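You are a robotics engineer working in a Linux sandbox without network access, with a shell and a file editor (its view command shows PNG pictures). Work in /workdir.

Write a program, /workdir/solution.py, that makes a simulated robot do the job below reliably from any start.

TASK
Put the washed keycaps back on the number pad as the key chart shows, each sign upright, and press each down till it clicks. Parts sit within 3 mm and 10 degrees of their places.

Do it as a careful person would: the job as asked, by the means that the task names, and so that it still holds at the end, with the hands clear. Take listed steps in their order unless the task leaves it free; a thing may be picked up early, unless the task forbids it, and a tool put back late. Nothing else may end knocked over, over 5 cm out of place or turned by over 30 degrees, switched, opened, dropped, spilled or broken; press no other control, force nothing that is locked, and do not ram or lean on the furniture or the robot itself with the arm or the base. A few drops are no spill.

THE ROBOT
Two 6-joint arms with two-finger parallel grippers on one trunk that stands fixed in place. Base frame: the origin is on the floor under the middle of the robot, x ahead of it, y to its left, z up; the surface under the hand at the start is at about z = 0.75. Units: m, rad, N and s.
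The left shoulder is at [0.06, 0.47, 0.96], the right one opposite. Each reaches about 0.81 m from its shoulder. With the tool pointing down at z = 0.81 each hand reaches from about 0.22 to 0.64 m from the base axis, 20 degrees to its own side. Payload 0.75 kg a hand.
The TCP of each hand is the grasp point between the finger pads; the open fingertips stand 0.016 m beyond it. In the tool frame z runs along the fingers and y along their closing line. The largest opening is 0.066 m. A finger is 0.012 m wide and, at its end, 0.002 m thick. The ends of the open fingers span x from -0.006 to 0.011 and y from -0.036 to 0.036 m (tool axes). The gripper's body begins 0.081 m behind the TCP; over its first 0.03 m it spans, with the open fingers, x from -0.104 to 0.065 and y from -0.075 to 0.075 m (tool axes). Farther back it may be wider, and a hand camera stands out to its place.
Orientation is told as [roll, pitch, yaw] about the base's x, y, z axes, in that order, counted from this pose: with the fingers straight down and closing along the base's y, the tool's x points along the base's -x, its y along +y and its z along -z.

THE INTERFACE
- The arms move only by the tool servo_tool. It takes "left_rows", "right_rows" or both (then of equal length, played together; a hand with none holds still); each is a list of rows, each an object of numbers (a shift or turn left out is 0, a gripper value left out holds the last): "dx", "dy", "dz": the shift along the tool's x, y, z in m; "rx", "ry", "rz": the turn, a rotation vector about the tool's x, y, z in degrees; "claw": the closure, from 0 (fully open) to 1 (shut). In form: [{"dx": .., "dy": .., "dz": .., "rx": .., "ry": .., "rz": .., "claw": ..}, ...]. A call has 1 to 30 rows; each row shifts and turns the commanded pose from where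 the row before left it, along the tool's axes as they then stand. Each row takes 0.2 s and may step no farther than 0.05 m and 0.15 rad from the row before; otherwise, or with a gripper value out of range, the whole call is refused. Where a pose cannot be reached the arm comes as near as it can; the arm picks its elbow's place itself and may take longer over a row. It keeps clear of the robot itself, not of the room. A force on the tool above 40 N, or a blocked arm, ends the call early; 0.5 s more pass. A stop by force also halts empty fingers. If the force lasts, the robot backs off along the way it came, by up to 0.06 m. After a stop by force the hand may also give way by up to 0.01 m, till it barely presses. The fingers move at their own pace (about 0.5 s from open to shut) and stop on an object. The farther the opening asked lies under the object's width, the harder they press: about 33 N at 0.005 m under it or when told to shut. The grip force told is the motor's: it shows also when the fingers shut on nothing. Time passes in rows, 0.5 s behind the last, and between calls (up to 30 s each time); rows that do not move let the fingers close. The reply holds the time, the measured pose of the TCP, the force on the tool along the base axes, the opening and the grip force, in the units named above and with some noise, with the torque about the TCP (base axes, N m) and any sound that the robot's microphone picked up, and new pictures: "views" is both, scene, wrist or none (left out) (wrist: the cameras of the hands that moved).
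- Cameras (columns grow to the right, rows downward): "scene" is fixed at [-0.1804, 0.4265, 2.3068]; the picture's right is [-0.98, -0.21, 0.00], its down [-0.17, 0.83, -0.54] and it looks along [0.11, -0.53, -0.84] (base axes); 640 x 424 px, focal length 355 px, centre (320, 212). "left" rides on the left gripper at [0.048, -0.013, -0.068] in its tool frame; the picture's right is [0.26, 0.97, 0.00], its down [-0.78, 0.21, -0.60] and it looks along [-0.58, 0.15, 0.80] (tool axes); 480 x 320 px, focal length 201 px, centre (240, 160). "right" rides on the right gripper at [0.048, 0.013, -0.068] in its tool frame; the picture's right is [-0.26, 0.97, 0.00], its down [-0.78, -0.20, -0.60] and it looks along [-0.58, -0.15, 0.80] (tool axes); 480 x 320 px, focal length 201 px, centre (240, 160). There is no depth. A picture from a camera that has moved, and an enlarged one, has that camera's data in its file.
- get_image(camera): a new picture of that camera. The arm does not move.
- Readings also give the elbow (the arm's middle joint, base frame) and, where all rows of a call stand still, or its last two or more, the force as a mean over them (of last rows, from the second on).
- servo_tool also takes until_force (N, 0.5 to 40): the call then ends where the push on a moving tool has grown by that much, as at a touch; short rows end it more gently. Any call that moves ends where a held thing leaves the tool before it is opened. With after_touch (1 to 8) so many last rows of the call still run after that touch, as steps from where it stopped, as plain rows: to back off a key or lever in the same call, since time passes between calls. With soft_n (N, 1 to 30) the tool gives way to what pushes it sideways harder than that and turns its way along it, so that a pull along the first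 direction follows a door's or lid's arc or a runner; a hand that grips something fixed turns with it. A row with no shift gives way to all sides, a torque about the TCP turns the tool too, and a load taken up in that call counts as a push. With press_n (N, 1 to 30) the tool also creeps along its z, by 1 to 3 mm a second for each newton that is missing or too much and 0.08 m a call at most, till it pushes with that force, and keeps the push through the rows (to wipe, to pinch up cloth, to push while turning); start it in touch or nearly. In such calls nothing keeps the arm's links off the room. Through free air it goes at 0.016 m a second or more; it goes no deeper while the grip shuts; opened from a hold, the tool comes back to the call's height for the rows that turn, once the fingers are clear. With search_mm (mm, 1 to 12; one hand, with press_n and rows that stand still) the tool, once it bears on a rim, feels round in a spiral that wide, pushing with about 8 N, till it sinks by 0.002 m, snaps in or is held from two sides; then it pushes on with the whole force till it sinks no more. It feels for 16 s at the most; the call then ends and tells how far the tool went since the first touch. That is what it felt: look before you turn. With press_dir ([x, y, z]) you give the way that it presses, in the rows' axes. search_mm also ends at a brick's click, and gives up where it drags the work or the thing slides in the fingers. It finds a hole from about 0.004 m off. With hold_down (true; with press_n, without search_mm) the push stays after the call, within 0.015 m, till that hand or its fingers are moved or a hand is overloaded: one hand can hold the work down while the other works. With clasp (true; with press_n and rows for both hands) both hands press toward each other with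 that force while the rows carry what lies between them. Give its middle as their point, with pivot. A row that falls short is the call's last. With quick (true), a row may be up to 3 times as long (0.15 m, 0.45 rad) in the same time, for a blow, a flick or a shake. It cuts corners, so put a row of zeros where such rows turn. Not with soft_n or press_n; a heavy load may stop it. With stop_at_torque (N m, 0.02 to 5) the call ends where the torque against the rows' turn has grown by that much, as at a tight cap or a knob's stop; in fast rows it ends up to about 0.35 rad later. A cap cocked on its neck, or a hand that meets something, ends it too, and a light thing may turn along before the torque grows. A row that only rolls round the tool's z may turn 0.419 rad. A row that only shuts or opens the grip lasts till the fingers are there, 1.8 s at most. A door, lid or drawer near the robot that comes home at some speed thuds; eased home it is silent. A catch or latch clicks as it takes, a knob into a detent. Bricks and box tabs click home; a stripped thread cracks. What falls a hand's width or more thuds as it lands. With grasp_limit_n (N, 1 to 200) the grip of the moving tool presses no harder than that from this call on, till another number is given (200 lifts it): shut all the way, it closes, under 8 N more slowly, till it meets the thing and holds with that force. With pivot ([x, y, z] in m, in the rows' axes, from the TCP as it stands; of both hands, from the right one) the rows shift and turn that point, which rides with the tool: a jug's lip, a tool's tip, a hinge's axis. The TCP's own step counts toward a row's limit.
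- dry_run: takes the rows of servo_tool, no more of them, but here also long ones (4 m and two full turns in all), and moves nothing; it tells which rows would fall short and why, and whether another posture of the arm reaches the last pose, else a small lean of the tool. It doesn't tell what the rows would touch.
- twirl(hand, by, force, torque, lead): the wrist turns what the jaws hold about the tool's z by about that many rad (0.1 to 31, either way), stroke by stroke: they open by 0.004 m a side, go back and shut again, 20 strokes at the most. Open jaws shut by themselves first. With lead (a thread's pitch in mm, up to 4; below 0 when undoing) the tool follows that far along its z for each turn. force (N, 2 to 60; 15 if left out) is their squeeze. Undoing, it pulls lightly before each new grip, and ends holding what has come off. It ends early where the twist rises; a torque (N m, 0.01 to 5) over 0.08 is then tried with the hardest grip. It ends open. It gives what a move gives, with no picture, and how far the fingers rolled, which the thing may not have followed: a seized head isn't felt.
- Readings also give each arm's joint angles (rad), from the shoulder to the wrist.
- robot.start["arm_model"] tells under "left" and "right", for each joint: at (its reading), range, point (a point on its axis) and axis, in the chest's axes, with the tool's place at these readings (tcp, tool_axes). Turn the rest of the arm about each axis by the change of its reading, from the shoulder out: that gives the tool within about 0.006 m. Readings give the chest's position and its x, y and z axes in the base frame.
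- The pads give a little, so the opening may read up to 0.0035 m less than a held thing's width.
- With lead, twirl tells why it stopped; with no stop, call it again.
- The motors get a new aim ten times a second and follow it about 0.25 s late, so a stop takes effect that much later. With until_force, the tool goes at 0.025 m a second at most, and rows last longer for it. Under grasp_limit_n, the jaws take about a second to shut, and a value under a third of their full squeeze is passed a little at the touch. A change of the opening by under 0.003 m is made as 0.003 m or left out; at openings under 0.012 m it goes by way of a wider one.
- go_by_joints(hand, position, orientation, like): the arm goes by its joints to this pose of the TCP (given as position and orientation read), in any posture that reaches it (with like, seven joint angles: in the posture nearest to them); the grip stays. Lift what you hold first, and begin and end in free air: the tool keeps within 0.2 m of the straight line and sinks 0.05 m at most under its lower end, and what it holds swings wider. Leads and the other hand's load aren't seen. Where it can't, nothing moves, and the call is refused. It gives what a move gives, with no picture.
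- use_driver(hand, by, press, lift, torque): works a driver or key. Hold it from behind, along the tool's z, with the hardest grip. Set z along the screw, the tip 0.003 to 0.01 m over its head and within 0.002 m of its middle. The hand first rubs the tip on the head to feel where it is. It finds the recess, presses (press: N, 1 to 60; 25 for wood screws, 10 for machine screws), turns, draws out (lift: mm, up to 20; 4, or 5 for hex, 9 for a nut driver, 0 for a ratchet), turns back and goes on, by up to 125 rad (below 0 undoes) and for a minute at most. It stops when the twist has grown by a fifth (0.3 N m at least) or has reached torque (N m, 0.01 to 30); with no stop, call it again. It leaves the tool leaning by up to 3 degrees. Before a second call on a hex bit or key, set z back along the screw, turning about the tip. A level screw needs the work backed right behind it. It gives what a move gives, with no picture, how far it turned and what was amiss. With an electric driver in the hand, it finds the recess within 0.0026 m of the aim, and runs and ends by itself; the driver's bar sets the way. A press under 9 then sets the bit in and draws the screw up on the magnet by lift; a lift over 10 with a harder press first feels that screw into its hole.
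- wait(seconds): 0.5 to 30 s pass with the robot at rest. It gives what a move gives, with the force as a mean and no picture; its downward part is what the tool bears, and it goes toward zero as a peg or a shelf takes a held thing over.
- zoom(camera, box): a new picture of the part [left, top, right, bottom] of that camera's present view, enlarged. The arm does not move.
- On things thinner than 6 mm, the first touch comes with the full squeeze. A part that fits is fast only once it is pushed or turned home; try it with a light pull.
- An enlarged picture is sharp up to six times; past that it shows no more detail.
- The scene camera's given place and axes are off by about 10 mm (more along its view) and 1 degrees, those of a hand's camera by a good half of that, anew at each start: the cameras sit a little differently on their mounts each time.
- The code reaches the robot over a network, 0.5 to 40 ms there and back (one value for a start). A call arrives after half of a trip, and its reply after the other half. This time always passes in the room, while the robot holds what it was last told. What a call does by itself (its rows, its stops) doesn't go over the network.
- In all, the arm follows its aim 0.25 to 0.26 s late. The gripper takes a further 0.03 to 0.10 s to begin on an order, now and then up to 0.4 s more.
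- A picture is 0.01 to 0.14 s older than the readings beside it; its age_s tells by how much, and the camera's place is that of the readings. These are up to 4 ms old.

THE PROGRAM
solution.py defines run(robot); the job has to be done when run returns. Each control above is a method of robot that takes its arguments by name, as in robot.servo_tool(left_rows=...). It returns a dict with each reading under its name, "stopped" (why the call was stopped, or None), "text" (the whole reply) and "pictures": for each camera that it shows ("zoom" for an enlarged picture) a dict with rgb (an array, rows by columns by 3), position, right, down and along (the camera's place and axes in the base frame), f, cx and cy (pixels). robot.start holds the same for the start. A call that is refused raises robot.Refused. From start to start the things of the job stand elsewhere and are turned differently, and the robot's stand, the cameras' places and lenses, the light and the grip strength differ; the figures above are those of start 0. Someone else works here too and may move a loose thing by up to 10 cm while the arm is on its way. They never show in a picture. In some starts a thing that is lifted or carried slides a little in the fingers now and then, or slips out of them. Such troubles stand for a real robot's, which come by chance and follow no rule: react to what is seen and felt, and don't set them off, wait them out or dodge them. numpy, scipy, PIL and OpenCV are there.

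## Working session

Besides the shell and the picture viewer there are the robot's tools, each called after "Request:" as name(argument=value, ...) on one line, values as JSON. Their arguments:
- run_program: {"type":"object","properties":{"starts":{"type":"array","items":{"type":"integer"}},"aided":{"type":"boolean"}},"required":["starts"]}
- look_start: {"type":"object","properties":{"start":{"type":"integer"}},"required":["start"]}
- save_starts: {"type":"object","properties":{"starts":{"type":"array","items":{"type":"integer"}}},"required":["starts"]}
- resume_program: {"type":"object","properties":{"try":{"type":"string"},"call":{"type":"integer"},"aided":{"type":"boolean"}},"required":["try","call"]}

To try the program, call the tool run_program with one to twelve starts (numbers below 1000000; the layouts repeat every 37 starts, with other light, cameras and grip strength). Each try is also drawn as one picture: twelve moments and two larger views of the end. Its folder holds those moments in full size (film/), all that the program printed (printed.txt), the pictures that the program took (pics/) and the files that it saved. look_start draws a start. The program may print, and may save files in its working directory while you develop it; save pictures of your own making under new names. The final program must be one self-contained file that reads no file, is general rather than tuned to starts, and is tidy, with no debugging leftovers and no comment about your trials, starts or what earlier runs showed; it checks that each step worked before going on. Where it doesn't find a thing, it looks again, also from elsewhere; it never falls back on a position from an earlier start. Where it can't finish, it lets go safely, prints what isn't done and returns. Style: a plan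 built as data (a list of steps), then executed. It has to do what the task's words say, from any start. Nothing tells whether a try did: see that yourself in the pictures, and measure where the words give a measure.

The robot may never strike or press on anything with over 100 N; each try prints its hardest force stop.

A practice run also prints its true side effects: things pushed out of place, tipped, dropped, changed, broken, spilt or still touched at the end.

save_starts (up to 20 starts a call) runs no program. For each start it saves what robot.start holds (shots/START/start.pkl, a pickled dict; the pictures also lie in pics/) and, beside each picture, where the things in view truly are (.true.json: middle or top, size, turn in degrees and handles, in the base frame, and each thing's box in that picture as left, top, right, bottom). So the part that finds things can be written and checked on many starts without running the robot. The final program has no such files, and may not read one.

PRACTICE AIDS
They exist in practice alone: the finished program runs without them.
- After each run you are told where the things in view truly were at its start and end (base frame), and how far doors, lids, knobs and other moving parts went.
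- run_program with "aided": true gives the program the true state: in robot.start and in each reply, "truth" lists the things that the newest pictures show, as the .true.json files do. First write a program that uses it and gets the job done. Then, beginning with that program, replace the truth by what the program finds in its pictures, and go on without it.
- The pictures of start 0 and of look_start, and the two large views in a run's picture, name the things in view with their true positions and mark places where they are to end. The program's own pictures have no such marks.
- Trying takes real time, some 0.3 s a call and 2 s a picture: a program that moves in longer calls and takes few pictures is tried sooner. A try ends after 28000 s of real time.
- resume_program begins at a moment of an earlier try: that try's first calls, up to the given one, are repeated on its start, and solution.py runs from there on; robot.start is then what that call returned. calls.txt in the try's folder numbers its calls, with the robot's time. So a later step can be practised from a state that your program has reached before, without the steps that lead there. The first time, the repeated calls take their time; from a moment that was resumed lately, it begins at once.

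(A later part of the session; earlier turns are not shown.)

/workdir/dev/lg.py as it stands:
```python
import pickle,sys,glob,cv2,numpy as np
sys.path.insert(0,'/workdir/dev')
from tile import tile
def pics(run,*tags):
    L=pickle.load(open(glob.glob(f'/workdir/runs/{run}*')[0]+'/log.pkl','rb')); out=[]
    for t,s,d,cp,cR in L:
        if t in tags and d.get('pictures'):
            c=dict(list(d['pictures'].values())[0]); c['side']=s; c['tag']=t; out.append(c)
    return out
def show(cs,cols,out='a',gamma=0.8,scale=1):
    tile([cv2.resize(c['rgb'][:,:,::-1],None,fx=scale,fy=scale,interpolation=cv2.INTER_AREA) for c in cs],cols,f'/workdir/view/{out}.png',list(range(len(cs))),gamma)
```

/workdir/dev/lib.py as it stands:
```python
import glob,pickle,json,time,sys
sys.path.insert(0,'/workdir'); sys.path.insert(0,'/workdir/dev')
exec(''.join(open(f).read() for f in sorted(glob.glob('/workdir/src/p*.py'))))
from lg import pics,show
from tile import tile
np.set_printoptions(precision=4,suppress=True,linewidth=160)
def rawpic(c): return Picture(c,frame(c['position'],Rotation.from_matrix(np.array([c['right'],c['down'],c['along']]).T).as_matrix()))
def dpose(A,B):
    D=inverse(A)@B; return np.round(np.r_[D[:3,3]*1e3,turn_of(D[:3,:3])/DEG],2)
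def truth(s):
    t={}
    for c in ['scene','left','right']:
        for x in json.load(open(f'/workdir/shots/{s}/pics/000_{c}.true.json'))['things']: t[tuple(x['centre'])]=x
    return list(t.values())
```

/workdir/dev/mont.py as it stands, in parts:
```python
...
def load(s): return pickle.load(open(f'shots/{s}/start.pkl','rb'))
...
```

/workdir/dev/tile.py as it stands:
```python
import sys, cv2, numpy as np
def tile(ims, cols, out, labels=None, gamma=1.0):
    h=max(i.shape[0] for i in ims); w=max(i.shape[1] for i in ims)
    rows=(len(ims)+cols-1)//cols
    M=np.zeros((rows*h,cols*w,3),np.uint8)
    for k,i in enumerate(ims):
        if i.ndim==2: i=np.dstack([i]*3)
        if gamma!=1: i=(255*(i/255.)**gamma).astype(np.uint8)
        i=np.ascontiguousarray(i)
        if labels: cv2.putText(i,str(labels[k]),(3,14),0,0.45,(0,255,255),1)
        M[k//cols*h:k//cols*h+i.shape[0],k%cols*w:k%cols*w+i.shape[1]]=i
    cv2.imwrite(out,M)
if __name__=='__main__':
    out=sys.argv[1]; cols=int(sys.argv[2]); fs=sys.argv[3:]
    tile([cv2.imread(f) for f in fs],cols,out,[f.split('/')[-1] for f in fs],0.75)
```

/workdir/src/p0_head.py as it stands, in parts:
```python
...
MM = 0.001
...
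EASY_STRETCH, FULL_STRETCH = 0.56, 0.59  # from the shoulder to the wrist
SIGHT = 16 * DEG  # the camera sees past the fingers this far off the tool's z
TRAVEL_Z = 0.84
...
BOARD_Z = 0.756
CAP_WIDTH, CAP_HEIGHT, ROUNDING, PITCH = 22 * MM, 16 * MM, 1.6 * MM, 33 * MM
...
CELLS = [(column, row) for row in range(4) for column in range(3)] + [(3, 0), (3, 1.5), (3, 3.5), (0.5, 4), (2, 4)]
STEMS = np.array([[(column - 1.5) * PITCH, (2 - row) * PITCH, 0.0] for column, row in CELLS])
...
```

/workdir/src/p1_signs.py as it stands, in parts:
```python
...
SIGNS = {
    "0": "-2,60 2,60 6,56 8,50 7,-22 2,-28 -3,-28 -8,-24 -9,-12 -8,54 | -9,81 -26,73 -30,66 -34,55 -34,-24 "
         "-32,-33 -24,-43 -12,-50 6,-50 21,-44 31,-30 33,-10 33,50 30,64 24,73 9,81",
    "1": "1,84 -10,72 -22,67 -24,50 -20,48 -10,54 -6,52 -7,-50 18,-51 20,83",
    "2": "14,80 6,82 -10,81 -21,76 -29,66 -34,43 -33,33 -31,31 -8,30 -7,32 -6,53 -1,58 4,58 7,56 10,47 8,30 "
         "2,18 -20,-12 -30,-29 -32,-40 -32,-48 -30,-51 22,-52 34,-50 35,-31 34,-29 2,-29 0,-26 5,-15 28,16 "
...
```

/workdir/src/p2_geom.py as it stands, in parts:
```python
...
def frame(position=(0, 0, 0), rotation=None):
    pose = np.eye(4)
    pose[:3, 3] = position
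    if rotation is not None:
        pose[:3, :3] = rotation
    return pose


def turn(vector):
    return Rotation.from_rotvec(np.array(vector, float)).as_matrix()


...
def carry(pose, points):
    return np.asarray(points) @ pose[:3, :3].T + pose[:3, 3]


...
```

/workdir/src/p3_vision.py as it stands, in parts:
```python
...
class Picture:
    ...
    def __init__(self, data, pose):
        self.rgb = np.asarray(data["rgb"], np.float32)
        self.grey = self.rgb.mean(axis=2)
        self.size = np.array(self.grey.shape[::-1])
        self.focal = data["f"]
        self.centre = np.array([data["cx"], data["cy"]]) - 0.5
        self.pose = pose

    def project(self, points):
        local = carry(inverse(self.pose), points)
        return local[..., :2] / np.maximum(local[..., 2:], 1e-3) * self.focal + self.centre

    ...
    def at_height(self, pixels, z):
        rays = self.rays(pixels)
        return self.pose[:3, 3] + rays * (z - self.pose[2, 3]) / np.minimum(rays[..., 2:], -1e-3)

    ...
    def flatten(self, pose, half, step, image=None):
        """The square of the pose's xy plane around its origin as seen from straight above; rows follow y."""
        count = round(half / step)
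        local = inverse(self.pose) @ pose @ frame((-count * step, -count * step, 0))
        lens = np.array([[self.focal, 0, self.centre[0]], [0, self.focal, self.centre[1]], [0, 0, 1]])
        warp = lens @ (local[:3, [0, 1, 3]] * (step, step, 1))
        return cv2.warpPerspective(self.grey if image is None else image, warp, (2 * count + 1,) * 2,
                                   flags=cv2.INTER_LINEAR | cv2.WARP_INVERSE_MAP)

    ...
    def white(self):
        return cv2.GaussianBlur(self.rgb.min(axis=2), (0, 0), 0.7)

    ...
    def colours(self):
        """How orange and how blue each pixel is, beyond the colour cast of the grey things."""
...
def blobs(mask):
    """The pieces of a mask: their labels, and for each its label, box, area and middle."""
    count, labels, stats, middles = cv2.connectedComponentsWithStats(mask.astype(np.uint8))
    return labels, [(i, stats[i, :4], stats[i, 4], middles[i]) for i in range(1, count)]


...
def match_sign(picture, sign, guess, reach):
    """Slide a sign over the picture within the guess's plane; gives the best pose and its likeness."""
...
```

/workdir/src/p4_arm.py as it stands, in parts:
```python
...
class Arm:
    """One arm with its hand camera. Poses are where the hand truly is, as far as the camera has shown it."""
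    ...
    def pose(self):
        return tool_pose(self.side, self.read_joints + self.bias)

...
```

Request:
run_program(starts=[11], aided=true)

```text
start 11: the program ran to its end; ended at 358 s after 428 calls; force stops 0; side effects: none; picture: runs/010_start11/film.png
truly, at the start (base frame, m): number pad middle [0.395, -0.01, 0.768], turned -90.0 degrees; keycap middle [0.272, 0.228, 0.764], turned -92.0 degrees; keycap middle [0.456, -0.245, 0.764], turned -70.0 degrees; keycap middle [0.276, 0.306, 0.764], turned -70.0 degrees; keycap middle [0.451, 0.313, 0.764], turned -85.0 degrees; keycap middle [0.359, 0.145, 0.764], turned -89.0 degrees; keycap middle [0.401, -0.177, 0.764], turned 105.0 degrees; keycap middle [0.275, 0.14, 0.764], turned -100.0 degrees; long keycap middle [0.456, 0.142, 0.764], turned -108.0 degrees; keycap middle [0.361, 0.316, 0.764], turned -82.0 degrees; keycap middle [0.363, 0.229, 0.764], turned -110.0 degrees; keycap middle [0.361, -0.334, 0.764], turned -99.0 degrees; keycap middle [0.275, -0.335, 0.764], turned -76.0 degrees; keycap middle [0.5, -0.32, 0.764], turned -177.0 degrees; keycap middle [0.326, -0.248, 0.764], turned 129.0 degrees; long keycap middle [0.216, -0.22, 0.764], turned -29.0 degrees
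truly, at the end (base frame, m): number pad middle [0.351, -0.051, 0.768], turned -87.0 degrees; keycap middle [0.272, 0.228, 0.764], turned -92.0 degrees; keycap middle [0.456, -0.245, 0.764], turned -70.0 degrees; keycap middle [0.276, 0.307, 0.764], turned -70.0 degrees; keycap middle [0.451, 0.313, 0.764], turned -85.0 degrees; keycap middle [0.359, 0.146, 0.764], turned -89.0 degrees; keycap middle [0.401, -0.177, 0.764], turned 105.0 degrees; keycap middle [0.275, 0.14, 0.764], turned -100.0 degrees; long keycap middle [0.456, 0.142, 0.764], turned -108.0 degrees; keycap middle [0.361, 0.316, 0.764], turned -82.0 degrees; keycap middle [0.363, 0.229, 0.764], turned -110.0 degrees; keycap middle [0.311, -0.069, 0.782], turned -87.0 degrees; keycap middle [0.275, -0.335, 0.764], turned -76.0 degrees; keycap middle [0.5, -0.32, 0.764], turned -177.0 degrees; keycap middle [0.326, -0.248, 0.764], turned 129.0 degrees; long keycap middle [0.216, -0.22, 0.764], turned -29.0 degrees
| at [-2.5  0.1] -> [-1.9  1.4 -4.3] pad [ 0.  -0.1] slip 0.2 1.3 
23 7 0.51 [ 0.4 -0.5 -0.2] [-2.4  1.7  1.7] [-0.2 -0.4  0.3] | at [ 0.4 -3.3] -> [ 0.1 -0.4 -6. ] pad [0.3 0.1] slip 0.2 0.9 
24 10 0.49 [ 2.  -0.  -1.3] [-0.2  0.3  1.5] [-1.3  0.1  0.4] | at [0.9 2.1] -> [ 1.   1.6 -4.1] pad [0.2 0.1] slip 0.2 0.7 
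25 5 0.5 [0.4 0.7 0.7] [-0.9 -0.6  1.3] [-1.1 -0.5  0. ] | at [-3.  -2.8] -> [-2.8 -2.2 -2.9] pad [-0.2  0.2] slip 0.1 0.7 
26 12 0.5 [-1.8 -1.5 -0.3] [ 0.9 -0.8 -0.8] [-1.5  0.3  1.3] | at [0.4 2.7] -> [ 0.   0.3 -6.8] pad [ 0.1 -0. ] slip 0.2 0.3 
27 11 0.46 [-1.6  0.5  2.6] [-0.7 -0.   1.3] [ 0.  -0.5 -0.7] | at [ 3.8 -1.9] -> [ 0.5 -0.  -5.1] pad [ 0.4 -0.1] slip 0.4 0.9 
28 8 0.49 [0.5 0.1 0.7] [-0.2 -0.5 -0.2] [-0.7 -0.3  0.6] | at [-4.7 -0.8] -> [-6.2 -0.1 -1. ] pad [0.2 0.3] slip 0.1 0.5 
29 14 0.43 [-0.7  1.7 -0.6] [ 0.6 -0.2 -1.4] [-0.7  0.2  1.3] | at [-4.1  2.2] -> [-3.1  3.  -3.3] pad [0.1 0.5] slip 0.1 0.6 
30 13 0.47 [-0.2 -1.   0.1] [-0.2 -0.2  0.6] [-0.6  0.5  0.2] | at [-1.   4.5] -> [-1.9  5.2 -1.1] pad [0.  0.2] slip 0.1 0.7 
31 16 0.45 [ 0.7 -0.   0.5] [0.7 0.1 1.9] [-0.5  0.6  0.9] | at [ 0.1 -3.4] -> [-0.  -0.4 -6.3] pad [0.1 0.1] slip 0.3 1.2 
32 7 0.51 [1.8 0.8 1. ] [ 0.6 -0.4 -1.7] [-0.8  0.3  0.1] | at [-4.6  1.4] -> [-3.1  1.3 -2.9] pad [0.  0.3] slip 0.2 0.8 
33 10 0.5 [-0.4  0.6 -1.8] [0.  0.6 1.4] [-1.3  1.   1. ] | at [-4.9 -0.7] -> [-5.5 -0.6 -1. ] pad [0.1 0.2] slip 0.1 0.7 
34 5 0.5 [-0.5  0.6  2.9] [-0.1 -0.3 -0.4] [0.1 0.7 0.3] | at [4.1 1.2] -> [ 1.6  0.3 -4.3] pad [-0.1 -0.2] slip 0.2 1.1 
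35 12 0.5 [-1.3 -1.3 -0.3] [-0.1 -1.2 -0.9] [-0.4 -0.4 -1.3] | at [-3.4 -3.1] -> [-2.3 -1.5 -3.9] pad [0.1 0.1] slip 0.1 0.2 
[-0.5  0.3 -6.8  0.1 -0.3  0.2][334.52 -51.01] z 795.9 F [2.1, 4.7, 8.2] w 21.2 e [  7. -20.  -0. -10.   2.  11.] 
[-0.  -0.1 -7.5  0.2  0.1  0.2][334.3  -50.92] z 794.8 F [2.5, 7.5, 14.5] w 21.2 e [  6. -30.   0.  -7.  -6.   8.] heard: snap
[-0.1 -0.1 -7.8  0.1 -0.1  0.2][334.25 -50.93] z 794.8 F [4.2, 7.1, 18.7] w 21.2 e [  6. -39.  -5.  -7.  -6.   8.] 
[-0.1 -0.1 -7.6  0.   0.   0.3][334.16 -50.77] z 794.7 F [0.2, 1.3, 19.8] w 21.2 e [  5. -48. -10.  -4.  -8.   5.] 
[-0.1 -0.  -7.9  0.1  0.   0.4][334.14 -50.96] z 794.6 F [2.9, 4.7, 22.6] w 21.2 e [  5. -57. -16.  -3.  -7.   1.] 
relax z 794.7 F [-4.5, -6.6, 2.4] w 21.2 e [  4. -21.   7.  -3.  -7.   2.] 
open z 794.3 F [-1.3, -0.1, 3.7] w 27.2 e [  5. -20.   8.  -2.  -8.   4.] 
up z 834.6 F [0.0, -0.5, -5.8] w 27.2 e [ 4. 21. 15. -5. -7.  5.]
```

```bash
cd /workdir; head -62 runs/010_start11/printed.txt | cut -c1-170 | sed 's/  */ /g'
```

```text
nopad 11
nopad 13
nopad 13
nopad 13
[ 9.77 -7.89 -5.35] [ 9.86 -7.94 -5.09] [10.11 -7.87 -5.36] [10.1 -7.97 -5.65]
[-2.94 -5.06 13.6 ] [-3.14 -5.29 14.02] [-3.14 -5.29 14.02] [-3.29 -5.27 14.06]
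pad [382.41 -11.14 776.8 ] -90.13676334950975 [array([0., 0., 0., 0., 0., 0.]), array([-0. , -0.06, 0.5 , -1.25, 2.97, 2.34])]
right [-0.5 0.2 -0.1 0.1 -0. 0. ]
right [-0.4 0.2 -0.3 0.1 -0. -0.1]
right [ 2.7 1.6 -0.1 0. -0.3 0.1]
right [-1.5 -2.2 0.2 0. 0.8 -0. ]
12 [379.19 -9.27 775.67] -90.0940072845103
10 [378.97 -9.66 775.54] -90.18249099703677
shut z 787.7 F [3.3, 3.7, 8.4] w 14.0 e [-2. -9. -7. 4. 4. 2.] 
[ 0.2 -0.2 1.1 0.2 0.3 -0.5]
drag z 789.0 F [15.2, 11.0, 0.6] w 5.6 e [-24. 22. -21. -18. 5. 2.] 
 (array([ 4.8, 15.4, -0.1, 0.2, -0.5, -1.2]), array([ 0.4, 0.1, -2. , -1. , -0.2, -0.3]))
drag z 789.2 F [8.6, 15.2, -0.4] w 5.6 e [ 2. 18. -15. -6. -5. 4.] 
 (array([-5.5, 0.9, 0.1, 0.1, -0.2, 1.5]), array([-0.7, -0.3, -1.6, -0.4, -0.9, 1. ]))
drag z 788.9 F [-4.1, -14.1, 1.6] w 7.2 e [-12. -8. 2. -10. 7. -11.] 
 (array([ 4.5, 5.9, 3.8, 0.2, -0.6, -1. ]), array([ 3.3, 0.6, 2.7, 0. , -0. , -1. ]))
drag z 789.2 F [5.8, 16.7, -0.6] w 5.6 e [ 12. 20. -18. 2. 4. 0.] 
 (array([-9.3, -5. , 0. , 0.2, 0. , 3.1]), array([-1.5, -0.7, -1.2, 0.2, -0.4, 2.2]))
[334.49 -50.22 776.13] -87.04396304555242
6 [ 353.65 -336.11 769.47] -99.68402420327712
 err [-1.6 -0.4 -2.1 0.2 -0.7 0.1] cap [ 349.38 -332.63 769.71] 0.98 1.0
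 err [-2.8 1.4 -1.1 0. -0.8 0.2] cap [ 349.47 -332.9 770.21] 0.97 1.0
 err [-1. 1.6 0.1 -0.3 -0.1 0.6] held [ 1.7 -0.3 1.1 -0.3 -0.4 0.7] 0.92 0.81 w 0.0212 stretch 0.321
0 11 0.47 [1.7 2.6 1.2] [-0.6 1.4 1.5] [-0.5 0.8 -0.1] | at [-0.5 0.8] -> [-0.5 0.2 -6.1] pad [0.2 0. ] slip 0.4 1.4 
1 8 0.48 [-0.1 0.4 1.7] [0.5 0.2 0. ] [-0.3 0.4 -0.7] | at [-0.3 0.4] -> [-0.5 -0. -6.6] pad [-0.2 0.1] slip 0.1 0.6 
2 14 0.43 [-0.4 1.7 1.2] [0.7 0.8 0. ] [-0.9 0.8 -0.2] | at [-0.9 0.8] -> [-1.5 0.8 -5.6] pad [0.2 0.5] slip 0.1 0.8 
3 13 0.47 [ 0.5 -0.7 -0.3] [ 0. -0.6 -0.9] [ 0.2 -0.4 -0.2] | at [ 0.2 -0.4] -> [-0.1 0.2 -6.8] pad [0.2 0. ] slip 0.1 0.8 
4 16 0.45 [ 1.7 -1. 0.1] [-0.3 0.9 0.7] [0.3 0.3 0.4] | at [0.3 0.3] -> [-0.5 0.3 -6.7] pad [ 0.2 -0.1] slip 0.2 1.1 
5 7 0.51 [ 2. -1. 0.1] [-3.5 2.5 3.8] [-0.9 -0.5 -1.3] | at [-0.9 -0.5] -> [-0.1 -0.2 -6.5] pad [ 0.2 -0.2] slip 0.2 1.1 
6 10 0.5 [ 0.4 -0.6 -1.5] [ 0.2 -0.7 -0.8] [ 0.6 -0.9 -3.2] | at [ 0.6 -0.9] -> [-0.7 0.4 -6.9] pad [0.3 0.1] slip 0.1 0.6 
7 5 0.5 [-0.8 1. 1.8] [0.1 0.4 2.1] [-1.7 -1.1 1.3] | at [-1.7 -1.1] -> [-0.4 0.3 -6.4] pad [ 0.2 -0.3] slip 0.1 0.7 
8 12 0.5 [-1.1 -1. 1.4] [ 0.3 -1.5 -2.4] [-0.7 -0.7 0.8] | at [-0.7 -0.7] -> [-2.3 0.1 -3.3] pad [-0.3 -0.2] slip 0.1 0.1 
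9 11 0.47 [-2.4 -0.3 0.7] [-1.1 -0.6 0.6] [-1.4 0.3 0.7] | at [-2.9 1.6] -> [-2.2 2. -3.4] pad [0.2 0.2] slip 0.2 0.9 
10 8 0.48 [-0.7 0.7 2.1] [-0.4 -0.1 1.4] [-0.8 -0.4 -0.4] | at [-0.3 -2.3] -> [-0.1 -0.3 -6.3] pad [ 0.2 -0. ] slip 0.1 0.7 
11 14 0.43 [-0.4 0.1 0. ] [-1.9 0.7 0.9] [-1.6 0.3 2. ] | at [-3.6 -0.1] -> [-1.6 1.2 -5.2] pad [0.1 0. ] slip 0.1 0.6 
12 13 0.47 [ 0.7 -0.3 0. ] [-0.6 -0.5 0.5] [-0.7 -1.9 0.3] | at [-2.5 -2.7] -> [-1.2 0.5 -4.6] pad [-0. -0.1] slip 0.1 0.6 
13 16 0.45 [1.5 0.6 0.9] [ 1.2 0.2 -0.6] [-1.9 1.9 1.6] | at [-0.1 1. ] -> [ 0.1 0. -6. ] pad [ 0. -0.2] slip 0.2 0.9 
14 7 0.51 [ 1.4 -1.1 -0.1] [-2.7 2.1 0.8] [-0. 0.7 0.1] | at [1.8 1.6] -> [-0.2 0.4 -6.8] pad [0.2 0.2] slip 0.2 1.0 
15 10 0.49 [0.6 0.1 1. ] [0.1 1. 0.4] [-0.6 1.2 0.2] | at [1.1 2.2] -> [-0.3 0.3 -7. ] pad [ 0.3 -0. ] slip 0.1 0.7 
16 5 0.5 [ 1.3 -0.3 0.6] [ 0.9 -1.2 1.1] [-0.9 1.4 0.6] | at [1.1 1.7] -> [-0.1 0.4 -6.2] pad [0.3 0.2] slip 0.1 0.8 
17 12 0.5 [-1.2 0.6 2.2] [-1.4 0. 1.1] [-0.9 0.7 1.1] | at [ 0.1 -1. ] -> [ 0. -0.4 -6.6] pad [ 0. -0.] slip 0.1 0.2 
18 11 0.47 [-0.2 2.2 1.6] [-0.3 0.7 -0.3] [ 0.4 -0. 0.3] | at [ 0.9 -3. ] -> [ 0.2 -0.5 -6.3] pad [ 0.3 -0.2] slip 0.4 1.2 
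19 8 0.48 [-0.4 -0.2 0.3] [1. 0.7 1.2] [-0.8 0.1 0.3] | at [ 1.2 -2.1] -> [ 0.3 -0.5 -5.7] pad [ 0.3 -0.4] slip 0.2 0.8 
20 14 0.43 [-1.1 0.9 2. ] [-0.5 0.7 0.8] [-1. 1. -0.7] | at [2. 0.6] -> [ 1.7 -0.8 -4.1] pad [-0.2 0. ] slip 0.1 0.4 
21 13 0.47 [-0.2 -0.1 0.2] [-0.1 0.4 1.4] [-0.3 -0.5 0.2] | at [ 0.6 -3.4] -> [ 0.5 -0.8 -5.5] pad [ 0.2 -0.3] slip 0.1 0.6 
22 16 0.45 [-1.5 0.5 0.1] [-0.3 -0.1 0.5] [ 0.4 -0.6 -0.9] | at [-2.5 0.1] -> [-1.9 1.4 -4.3] pad [ 0. -0.1] slip 0.2 1.3 
23 7 0.51 [ 0.4 -0.5 -0.2] [-2.4 1.7 1.7] [-0.2 -0.4 0.3] | at [ 0.4 -3.3] -> [ 0.1 -0.4 -6. ] pad [0.3 0.1] slip 0.2 0.9 
24 10 0.49 [ 2. -0. -1.3] [-0.2 0.3 1.5] [-1.3 0.1 0.4] | at [0.9 2.1] -> [ 1. 1.6 -4.1] pad [0.2 0.1] slip 0.2 0.7 
25 5 0.5 [0.4 0.7 0.7] [-0.9 -0.6 1.3] [-1.1 -0.5 0. ] | at [-3. -2.8] -> [-2.8 -2.2 -2.9] pad [-0.2 0.2] slip 0.1 0.7 
26 12 0.5 [-1.8 -1.5 -0.3] [ 0.9 -0.8 -0.8] [-1.5 0.3 1.3] | at [0.4 2.7] -> [ 0. 0.3 -6.8] pad [ 0.1 -0. ] slip 0.2 0.3 
27 11 0.46 [-1.6 0.5 2.6] [-0.7 -0. 1.3] [ 0. -0.5 -0.7] | at [ 3.8 -1.9] -> [ 0.5 -0. -5.1] pad [ 0.4 -0.1] slip 0.4 0.9 
28 8 0.49 [0.5 0.1 0.7] [-0.2 -0.5 -0.2] [-0.7 -0.3 0.6] | at [-4.7 -0.8] -> [-6.2 -0.1 -1. ] pad [0.2 0.3] slip 0.1 0.5 
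29 14 0.43 [-0.7 1.7 -0.6] [ 0.6 -0.2 -1.4] [-0.7 0.2 1.3] | at [-4.1 2.2] -> [-3.1 3. -3.3] pad [0.1 0.5] slip 0.1 0.6 
30 13 0.47 [-0.2 -1. 0.1] [-0.2 -0.2 0.6] [-0.6 0.5 0.2] | at [-1. 4.5] -> [-1.9 5.2 -1.1] pad [0. 0.2] slip 0.1 0.7 
31 16 0.45 [ 0.7 -0. 0.5] [0.7 0.1 1.9] [-0.5 0.6 0.9] | at [ 0.1 -3.4] -> [-0. -0.4 -6.3] pad [0.1 0.1] slip 0.3 1.2 
32 7 0.51 [1.8 0.8 1. ] [ 0.6 -0.4 -1.7] [-0.8 0.3 0.1] | at [-4.6 1.4] -> [-3.1 1.3 -2.9] pad [0. 0.3] slip 0.2 0.8 
33 10 0.5 [-0.4 0.6 -1.8] [0. 0.6 1.4] [-1.3 1. 1. ] | at [-4.9 -0.7] -> [-5.5 -0.6 -1. ] pad [0.1 0.2] slip 0.1 0.7 
```

```bash
cd /workdir
cat > dev/t3.py <<'E'
from lib import *
cs=pics('010',''); show(cs[:6],3)
E
python3 dev/t3.py
```

```text
(no output)
```

View /workdir/view/a.png

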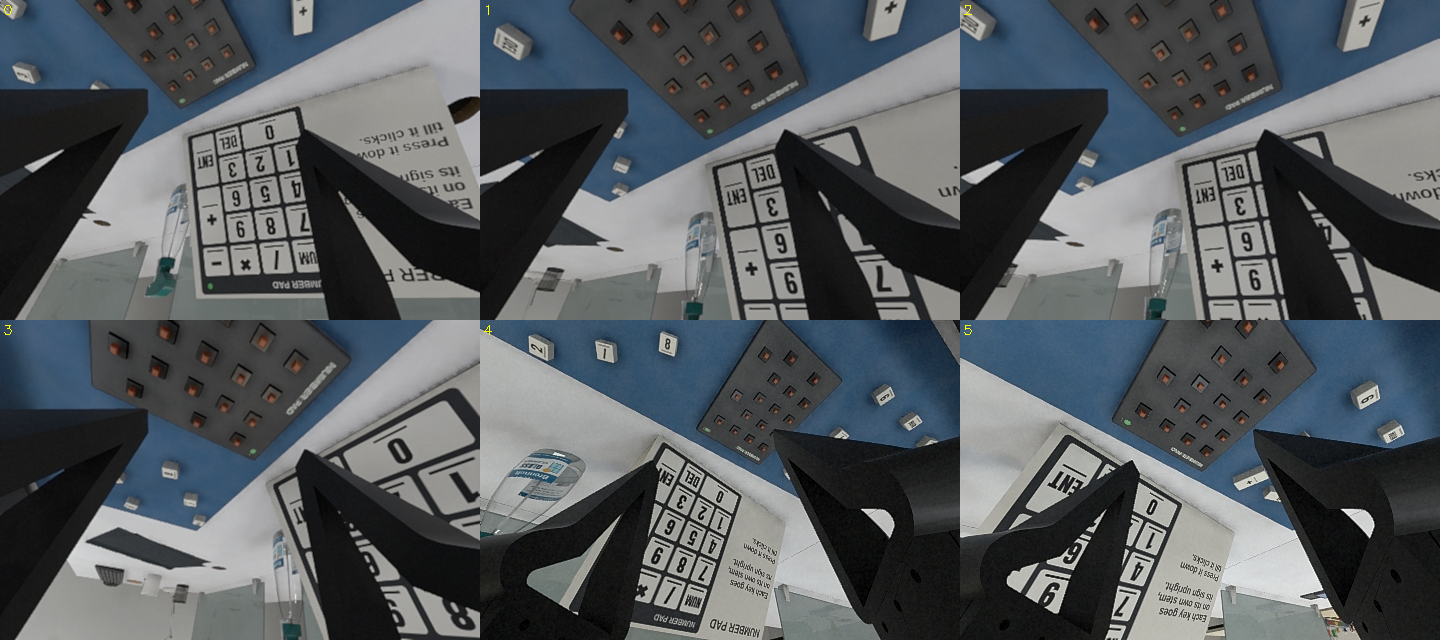

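```bash
cd /workdir; sed -i 's/^SIGHT = 16/SIGHT = 21/' src/p0_head.py; cat > dev/t3.py <<'E'
from lib import *
def chart_corners(picture):
    grey=cv2.GaussianBlur(picture.grey,(0,0),.7)
    bright=grey>0.62*cv2.blur(cv2.dilate(grey,np.ones((21,21))),(21,21))
    contours,links=cv2.findContours((~bright).astype(np.uint8),cv2.RETR_CCOMP,cv2.CHAIN_APPROX_SIMPLE)
    groups={}
    for c,l in zip(contours,links[0]):
        a=cv2.contourArea(c)
        if l[3]>=0 and a>150 and a>.8*cv2.contourArea(cv2.convexHull(c)): groups.setdefault(l[3],[]).append(c)
    cells=max(groups.values(),key=len); print(len(cells),sorted(int(cv2.contourArea(c)) for c in cells))
    return cells,bright
L=pickle.load(open('runs/006_start0/log.pkl','rb')); print({l[0] for l in L})
cs=pics('010','')[4:5]+pics('006','chart'); ims=[]
for c in cs:
    p=rawpic(c); cells,b=chart_corners(p); im=c['rgb'][:,:,::-1].copy(); cv2.drawContours(im,cells,-1,(0,0,255)); ims.append(im)
tile(ims,3,'view/a.png')
E
python3 dev/t3.py
```

```text
{'', 'chartz', 'capz', 'chart', 'tipz', 'away', 'cap', 'pad', 'tips', 'padz', 'padzz'}
14 [182, 382, 439, 442, 457, 504, 513, 531, 597, 605, 623, 711, 724, 759]
22 [236, 302, 447, 489, 528, 539, 545, 550, 558, 560, 569, 571, 581, 585, 594, 598, 610, 621, 1082, 1125, 1183, 2101]
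```

View /workdir/view/a.png

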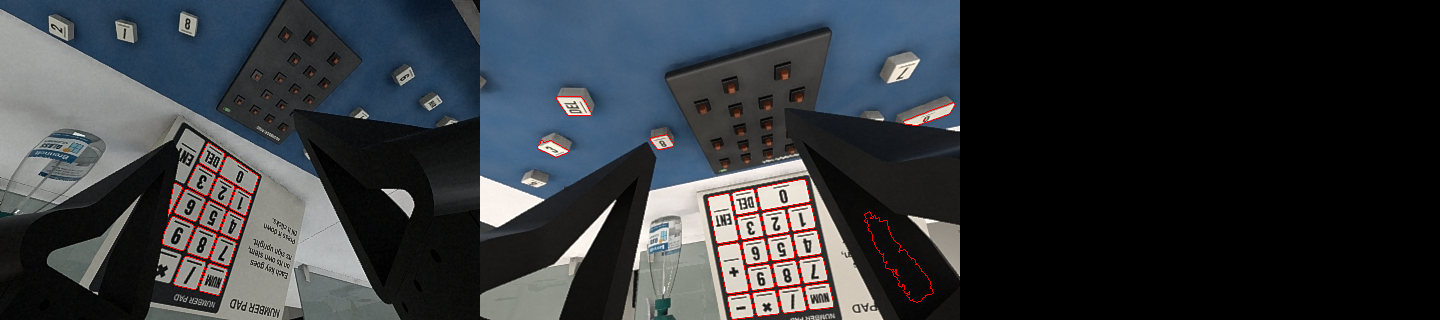

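```bash
cd /workdir; cat > dev/t3.py <<'E'
from lib import *
def chart_cells(picture):
    grey=cv2.GaussianBlur(picture.grey,(0,0),.7)
    bright=grey>0.62*cv2.blur(cv2.dilate(grey,np.ones((21,21))),(21,21))
    cells=[c for c in cv2.findContours(bright.astype(np.uint8),cv2.RETR_LIST,cv2.CHAIN_APPROX_SIMPLE)[0] if cv2.contourArea(c,True)<-150 and cv2.contourArea(c)>.8*cv2.contourArea(cv2.convexHull(c)) and cv2.contourArea(c)<12000]
    m=np.zeros(grey.shape,np.uint8)
    for c in cells: cv2.drawContours(m,[c],0,1,round(.3*math.sqrt(cv2.contourArea(c))))
    labels=blobs(m)[0]; g=[labels[c[0,0,1],c[0,0,0]] for c in cells]; best=max(g,key=g.count)
    return [c for c,l in zip(cells,g) if l==best]
ims=[];V=[]
for c in pics('006','chart','chartz'):
    p=rawpic(c); cells=chart_cells(p); print(len(cells),p.focal)
    im=c['rgb'][:,:,::-1].copy(); cv2.drawContours(im,cells,-1,(0,0,255)); ims.append(im)
    if len(cells)!=17: continue
    mid=np.array([[M['m10']/M['m00'],M['m01']/M['m00']] for M in map(cv2.moments,cells)])
    hull=cv2.convexHull(np.vstack(cells)); quad=cv2.approxPolyDP(hull,.04*cv2.arcLength(hull,True),True).reshape(-1,2); print(quad.tolist())
    box=np.float32([[-.45,-.45],[3.45,-.45],[3.45,4.45],[-.45,4.45]]); best=None
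    for r in range(4):
        H=cv2.getPerspectiveTransform(np.float32(np.roll(quad,r,0)),box); u=cv2.perspectiveTransform(mid[None],H)[0]
        D=np.linalg.norm(np.array(CELLS)[:,None]-u,axis=2); print(D.min(1).max())
        if D.min(1).max()<.2: best=mid[D.argmin(1)]
    K=np.array([[p.focal,0,p.centre[0]],[0,p.focal,p.centre[1]],[0,0,1]])
    ok,rv,tv=cv2.solvePnP(STEMS,best,K,None); T=p.pose@frame(tv.ravel(),turn(rv.ravel())); print(T,np.abs(p.project(carry(T,STEMS))-best).max())
    ims.append(p.flatten(T,.09,.0003,p.rgb[:,:,::-1].copy())[::-1].astype(np.uint8))
    for cell,sign in ((0,'NUM'),(4,'8'),(10,'2'),(13,'+'),(14,'ENT'),(15,'0'),(16,'DEL'),(12,'-')):
        r=[]
        for sc in np.arange(1,1.8,.04):
            U=T@frame(STEMS[cell]); U[:3,3]=p.pose[:3,3]+(U[:3,3]-p.pose[:3,3])/sc
            q,s=match_sign(p,sign,U,.006); r.append((round(s,2),round(sc,2),dpose(U,q)[:2]))
        print(sign,max(r,key=lambda x:x[0]))
tile(ims[-2:],3,'view/a.png')
E
python3 dev/t3.py
```

```text
18 201.2
18 402.3
```

View /workdir/view/a.png

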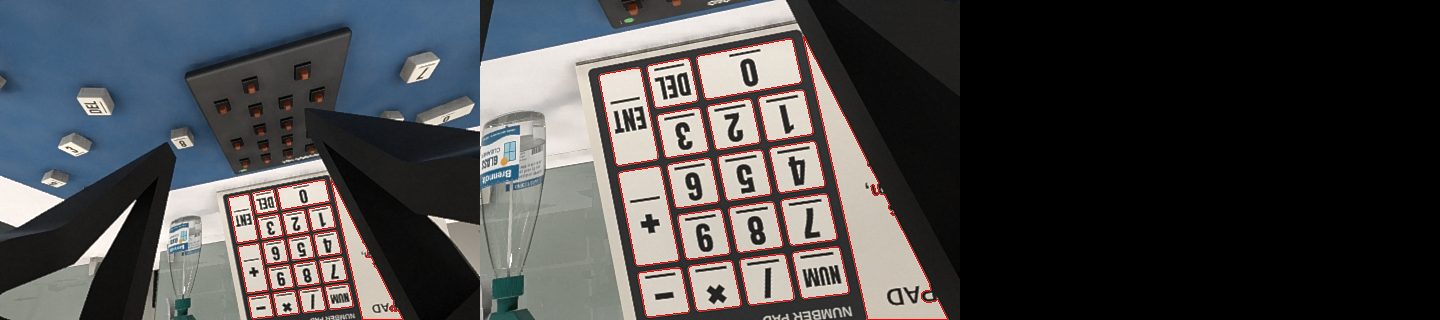

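```bash
cd /workdir; sed -i 's/cv2.contourArea(c)>.8\*cv2.contourArea(cv2.convexHull(c))/cv2.contourArea(c)>.7*np.prod(cv2.minAreaRect(c)[1])/' dev/t3.py; python3 dev/t3.py
```

```text
17 201.2
[[352, 306], [252, 318], [228, 198], [324, 180]]
0.06355702941465516
0.708263064071989
0.5437384956116461
0.7260521307646822
[[-0.0361  0.5369 -0.8429  0.6388]
 [-0.9988  0.0091  0.0486 -0.0889]
 [ 0.0338  0.8436  0.5359  0.8904]
 [ 0.      0.      0.      1.    ]] 0.2755809554985831
NUM (0.97, np.float64(1.36), array([-0.29,  0.05]))
8 (0.98, np.float64(1.4), array([-0.07,  0.08]))
2 (0.97, np.float64(1.32), array([-0.05, -0.01]))
+ (0.97, np.float64(1.36), array([ 0.1 , -0.13]))
ENT (0.96, np.float64(1.36), array([-0.03,  0.12]))
0 (0.97, np.float64(1.32), array([0.09, 0.07]))
DEL (0.96, np.float64(1.36), array([0.05, 0.19]))
- (0.96, np.float64(1.36), array([ 0.26, -0.03]))
17 402.3
[[368, 292], [167, 316], [119, 76], [311, 39]]
0.047861260430860864
0.7067956069591418
0.5378769990257792
0.7213290723625956
[[-0.0356  0.5375 -0.8425  0.6387]
 [-0.9988  0.0092  0.048  -0.0887]
 [ 0.0335  0.8432  0.5365  0.8901]
 [ 0.      0.      0.      1.    ]] 0.5580675405712441
NUM (0.97, np.float64(1.36), array([-0.28,  0.03]))
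8 (0.99, np.float64(1.36), array([-0.09, -0.01]))
2 (0.99, np.float64(1.36), array([-0.03,  0.06]))
+ (0.98, np.float64(1.36), array([ 0.1 , -0.13]))
ENT (0.97, np.float64(1.36), array([-0.08,  0.1 ]))
0 (0.98, np.float64(1.32), array([0.1 , 0.05]))
DEL (0.97, np.float64(1.36), array([0.02, 0.2 ]))
- (0.99, np.float64(1.36), array([ 0.25, -0.04]))
```

```bash
cd /workdir; cat >> src/p3_vision.py <<'E'


# ---------------------------------------------------------------- the board and the chart

def board_points(picture):
    """Points of the blue board."""
    blue = cv2.erode((picture.colours[1] > 0.13).astype(np.uint8), np.ones((5, 5), np.uint8))
    rows, columns = np.nonzero(blue[::3, ::3])
    points = picture.at_height(np.column_stack([columns, rows]) * 3, BOARD_Z)
    return points[np.linalg.norm(points - picture.pose[:3, 3], axis=1) < 0.55]


def ink_marks(picture, middle):
    """The places around a point, at its height, where there are dark strokes on white; the plainest first."""
    blue = picture.colours[1] > 0.13
    ground = np.median(picture.white[blue]) if blue.sum() > 500 else np.percentile(picture.white, 40)
    flat = picture.flatten(frame(middle), 0.25, MM, picture.white)
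    paper = cv2.morphologyEx(flat, cv2.MORPH_CLOSE, cv2.getStructuringElement(cv2.MORPH_ELLIPSE, (7, 7)))
    ink = np.where(paper > 1.5 * ground, (paper - flat) / (paper + 10), 0)
    ink = cv2.GaussianBlur(np.where(ink > 0.12, ink, 0), (0, 0), 4.5)
    rows, columns = np.nonzero((ink > 0.022) & (ink == cv2.dilate(ink, np.ones((25, 25), np.uint8))))
    places = middle + (np.column_stack([columns, rows, np.full(len(rows), 250)]) - 250) * MM
    return places[np.argsort(-ink[rows, columns])]


def chart_cells(picture):
    """The outlines of the largest group of bright cells that lie side by side in a dark frame."""
    grey = cv2.GaussianBlur(picture.grey, (0, 0), 0.7)
    bright = grey > 0.62 * cv2.blur(cv2.dilate(grey, np.ones((21, 21), np.uint8)), (21, 21))
    cells = [outline for outline in cv2.findContours(bright.astype(np.uint8), cv2.RETR_LIST, cv2.CHAIN_APPROX_SIMPLE)[0]
             if max(150, 0.7 * np.prod(cv2.minAreaRect(outline)[1])) < -cv2.contourArea(outline, True) < 12000]
    rims = np.zeros(grey.shape, np.uint8)
    for cell in cells:
        cv2.drawContours(rims, [cell], 0, 1, round(0.3 * math.sqrt(cv2.contourArea(cell))))
    labels = blobs(rims)[0]
    groups = [labels[cell[0, 0, 1], cell[0, 0, 0]] for cell in cells]
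    return [cell for cell, group in zip(cells, groups) if group == max(groups, key=groups.count)]


def read_chart(picture):
    """The sign of each cell and the pose of the chart's face, or None."""
    cells = chart_cells(picture)
    if len(cells) < len(CELLS):
        return None
    middles = np.array([[sums["m10"] / sums["m00"], sums["m01"] / sums["m00"]] for sums in map(cv2.moments, cells)])
    hull = cv2.convexHull(np.vstack(cells))
    corners = cv2.approxPolyDP(hull, 0.04 * cv2.arcLength(hull, True), True).reshape(-1, 2).astype(np.float32)
    grid = np.float32([[-0.45, -0.45], [3.45, -0.45], [3.45, 4.45], [-0.45, 4.45]])
    for first in range(4 if len(corners) == 4 else 0):
        warp = cv2.getPerspectiveTransform(np.roll(corners, first, axis=0), grid)
        gaps = np.linalg.norm(np.array(CELLS)[:, None] - cv2.perspectiveTransform(middles[None], warp), axis=2)
        if gaps.min(axis=1).max() < 0.25:
            break
    else:
        return None
    _, spin, shift = cv2.solvePnP(STEMS, middles[gaps.argmin(axis=1)], picture.lens, None)

    def place(point, scale):
        return picture.pose @ frame((turn(spin.ravel()) @ point + shift.ravel()) * scale, turn(spin.ravel()))

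    signs = list(SIGNS)
    scores = np.array([[match_sign(picture, sign, place(stem, 1 / CHART_SIGN_SCALE), 2 * MM)[1] for sign in signs]
                       for stem in STEMS])
    chosen = scores.argmax(axis=1)
    if len(set(chosen)) < len(CELLS) or scores.max(axis=1).min() < 0.8:
        return None
    return [signs[index] for index in chosen], place(np.zeros(3), CHART_PITCH / PITCH)
E
python3 - <<'E'
s=open('/workdir/src/p3_vision.py').read()
s=s.replace('''        lens = np.array([[self.focal, 0, self.centre[0]], [0, self.focal, self.centre[1]], [0, 0, 1]])
        warp = lens @''','''        warp = self.lens @''').replace('''        self.pose = pose
''','''        self.lens = np.array([[self.focal, 0, self.centre[0]], [0, self.focal, self.centre[1]], [0, 0, 1]])
        self.pose = pose
''',1)
open('/workdir/src/p3_vision.py','w').write(s)
s=open('/workdir/src/p0_head.py').read()
s+="CHART_PITCH, CHART_SIGN_SCALE = 50 * MM, 1.36\n"
open('/workdir/src/p0_head.py','w').write(s)
E
cat > dev/t3.py <<'E'
from lib import *
for c in pics('006','chart','chartz'):
    p=rawpic(c); t=time.time(); r=read_chart(p); print(r[0],r[1][:3,3],p.pose[:3,3],time.time()-t)
ims=[]
for s,side in [(s,['left','right'][s%2]) for s in (3,4,5,9,10,19,21,22,24)]:
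    st=pickle.load(open(f'shots/{s}/start.pkl','rb')); c=st['pictures'][side]; p=rawpic(c)
    im=c['rgb'][:,:,::-1].copy(); b=board_points(p)
    cv2.polylines(im,[cv2.convexHull(p.project(b).astype(np.int32))],True,(0,255,0))
    for m in ink_marks(p,np.array([.45,.22 if side=='left' else -.22,.772])): cv2.circle(im,tuple(p.project(m).astype(int)),7,(0,0,255))
    ims.append(im)
tile(ims,3,'view/a.png')
E
python3 dev/t3.py
```

```text
['NUM', '/', 'x', '7', '8', '9', '4', '5', '6', '1', '2', '3', '-', '+', 'ENT', '0', 'DEL'] [ 0.7865 -0.0904  0.8669] [ 0.3521 -0.0858  0.9362] 0.21611523628234863
['NUM', '/', 'x', '7', '8', '9', '4', '5', '6', '1', '2', '3', '-', '+', 'ENT', '0', 'DEL'] [ 0.7864 -0.0902  0.8664] [ 0.352  -0.0858  0.9363] 0.09993886947631836
```

View /workdir/view/a.png

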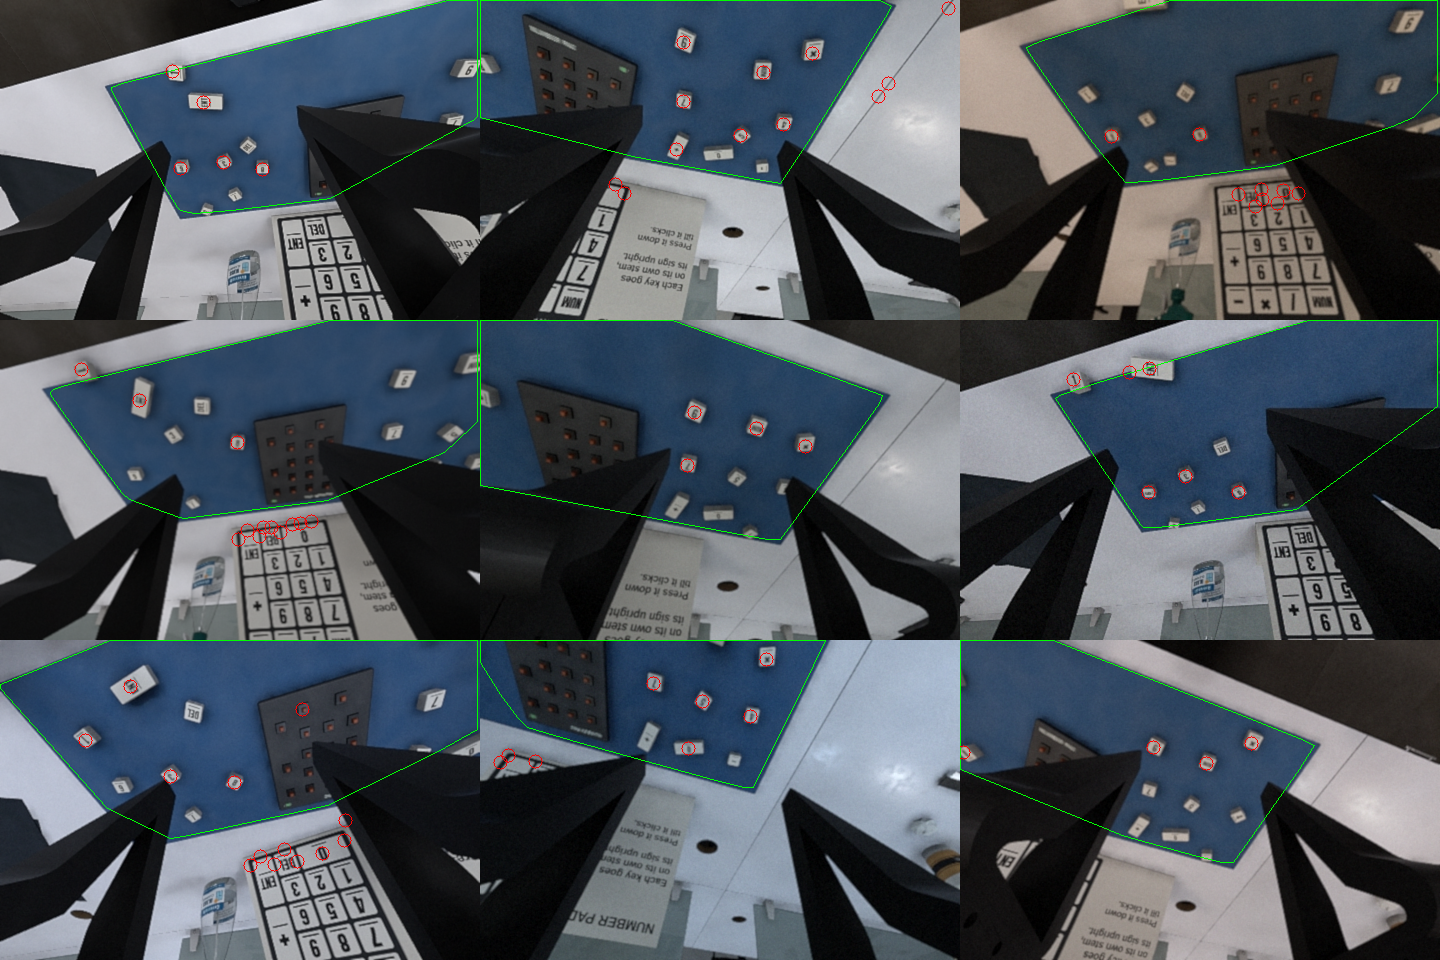

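```bash
cd /workdir; python3 - <<'E'
s=open('/workdir/src/p3_vision.py').read()
a=s.index('def ink_marks'); b=s.index('def chart_cells')
s=s[:a]+'''def cap_marks(picture, middle, board):
    """Places around a point where a cap may lie: white patches on the board, and strokes on white beside it."""
    blue = picture.colours[1] > 0.13
    ground = np.median(picture.grey[blue]) if blue.sum() > 500 else np.median(picture.grey)
    flat = picture.flatten(frame(middle), 0.25, MM, np.where(blue, 0, cv2.GaussianBlur(picture.grey, (0, 0), 0.6)))
    paper = cv2.morphologyEx(flat, cv2.MORPH_CLOSE, cv2.getStructuringElement(cv2.MORPH_ELLIPSE, (9, 9)))
    white = cv2.morphologyEx((paper > 1.2 * ground).astype(np.float32), cv2.MORPH_OPEN, np.ones((5, 5), np.uint8))
    inside = cv2.fillConvexPoly(np.zeros_like(flat), np.round((board - middle[:2]) / MM + 250).astype(np.int32), 1)
    beside = cv2.dilate(inside, np.ones((201, 201), np.uint8)) - cv2.erode(inside, np.ones((15, 15), np.uint8))
    ink = white * beside * np.maximum((paper - flat) / (paper + 10) - 0.08, 0)
    places = []
    for cue, least in ((white * cv2.erode(inside, np.ones((9, 9), np.uint8)), 0.2), (ink, 0.018)):
        cue = cv2.GaussianBlur(cue, (0, 0), 7)
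        rows, columns = np.nonzero((cue > least) & (cue == cv2.dilate(cue, np.ones((33, 33), np.uint8))))
        places += [middle + np.array([column - 250, row - 250, 0]) * MM for row, column in zip(rows, columns)]
    return places


'''+s[b:]
open('/workdir/src/p3_vision.py','w').write(s)
E
cat > dev/t3.py <<'E'
from lib import *
ims=[]
for s,side in [(s,['left','right'][s%2]) for s in (3,5,9,10,19,21)]:
    st=pickle.load(open(f'shots/{s}/start.pkl','rb')); c=st['pictures'][side]; p=rawpic(c)
    im=c['rgb'][:,:,::-1].copy(); b=board_points(p); board=cv2.convexHull(b[:,:2].astype(np.float32))[:,0]
    for m in cap_marks(p,np.array([.45,.22 if side=='left' else -.22,.768]),board): cv2.circle(im,tuple(p.project(m).astype(int)),7,(0,0,255))
    ims.append(im[:240])
tile(ims,3,'view/a.png')
E
python3 dev/t3.py
```

```text
(no output)
```

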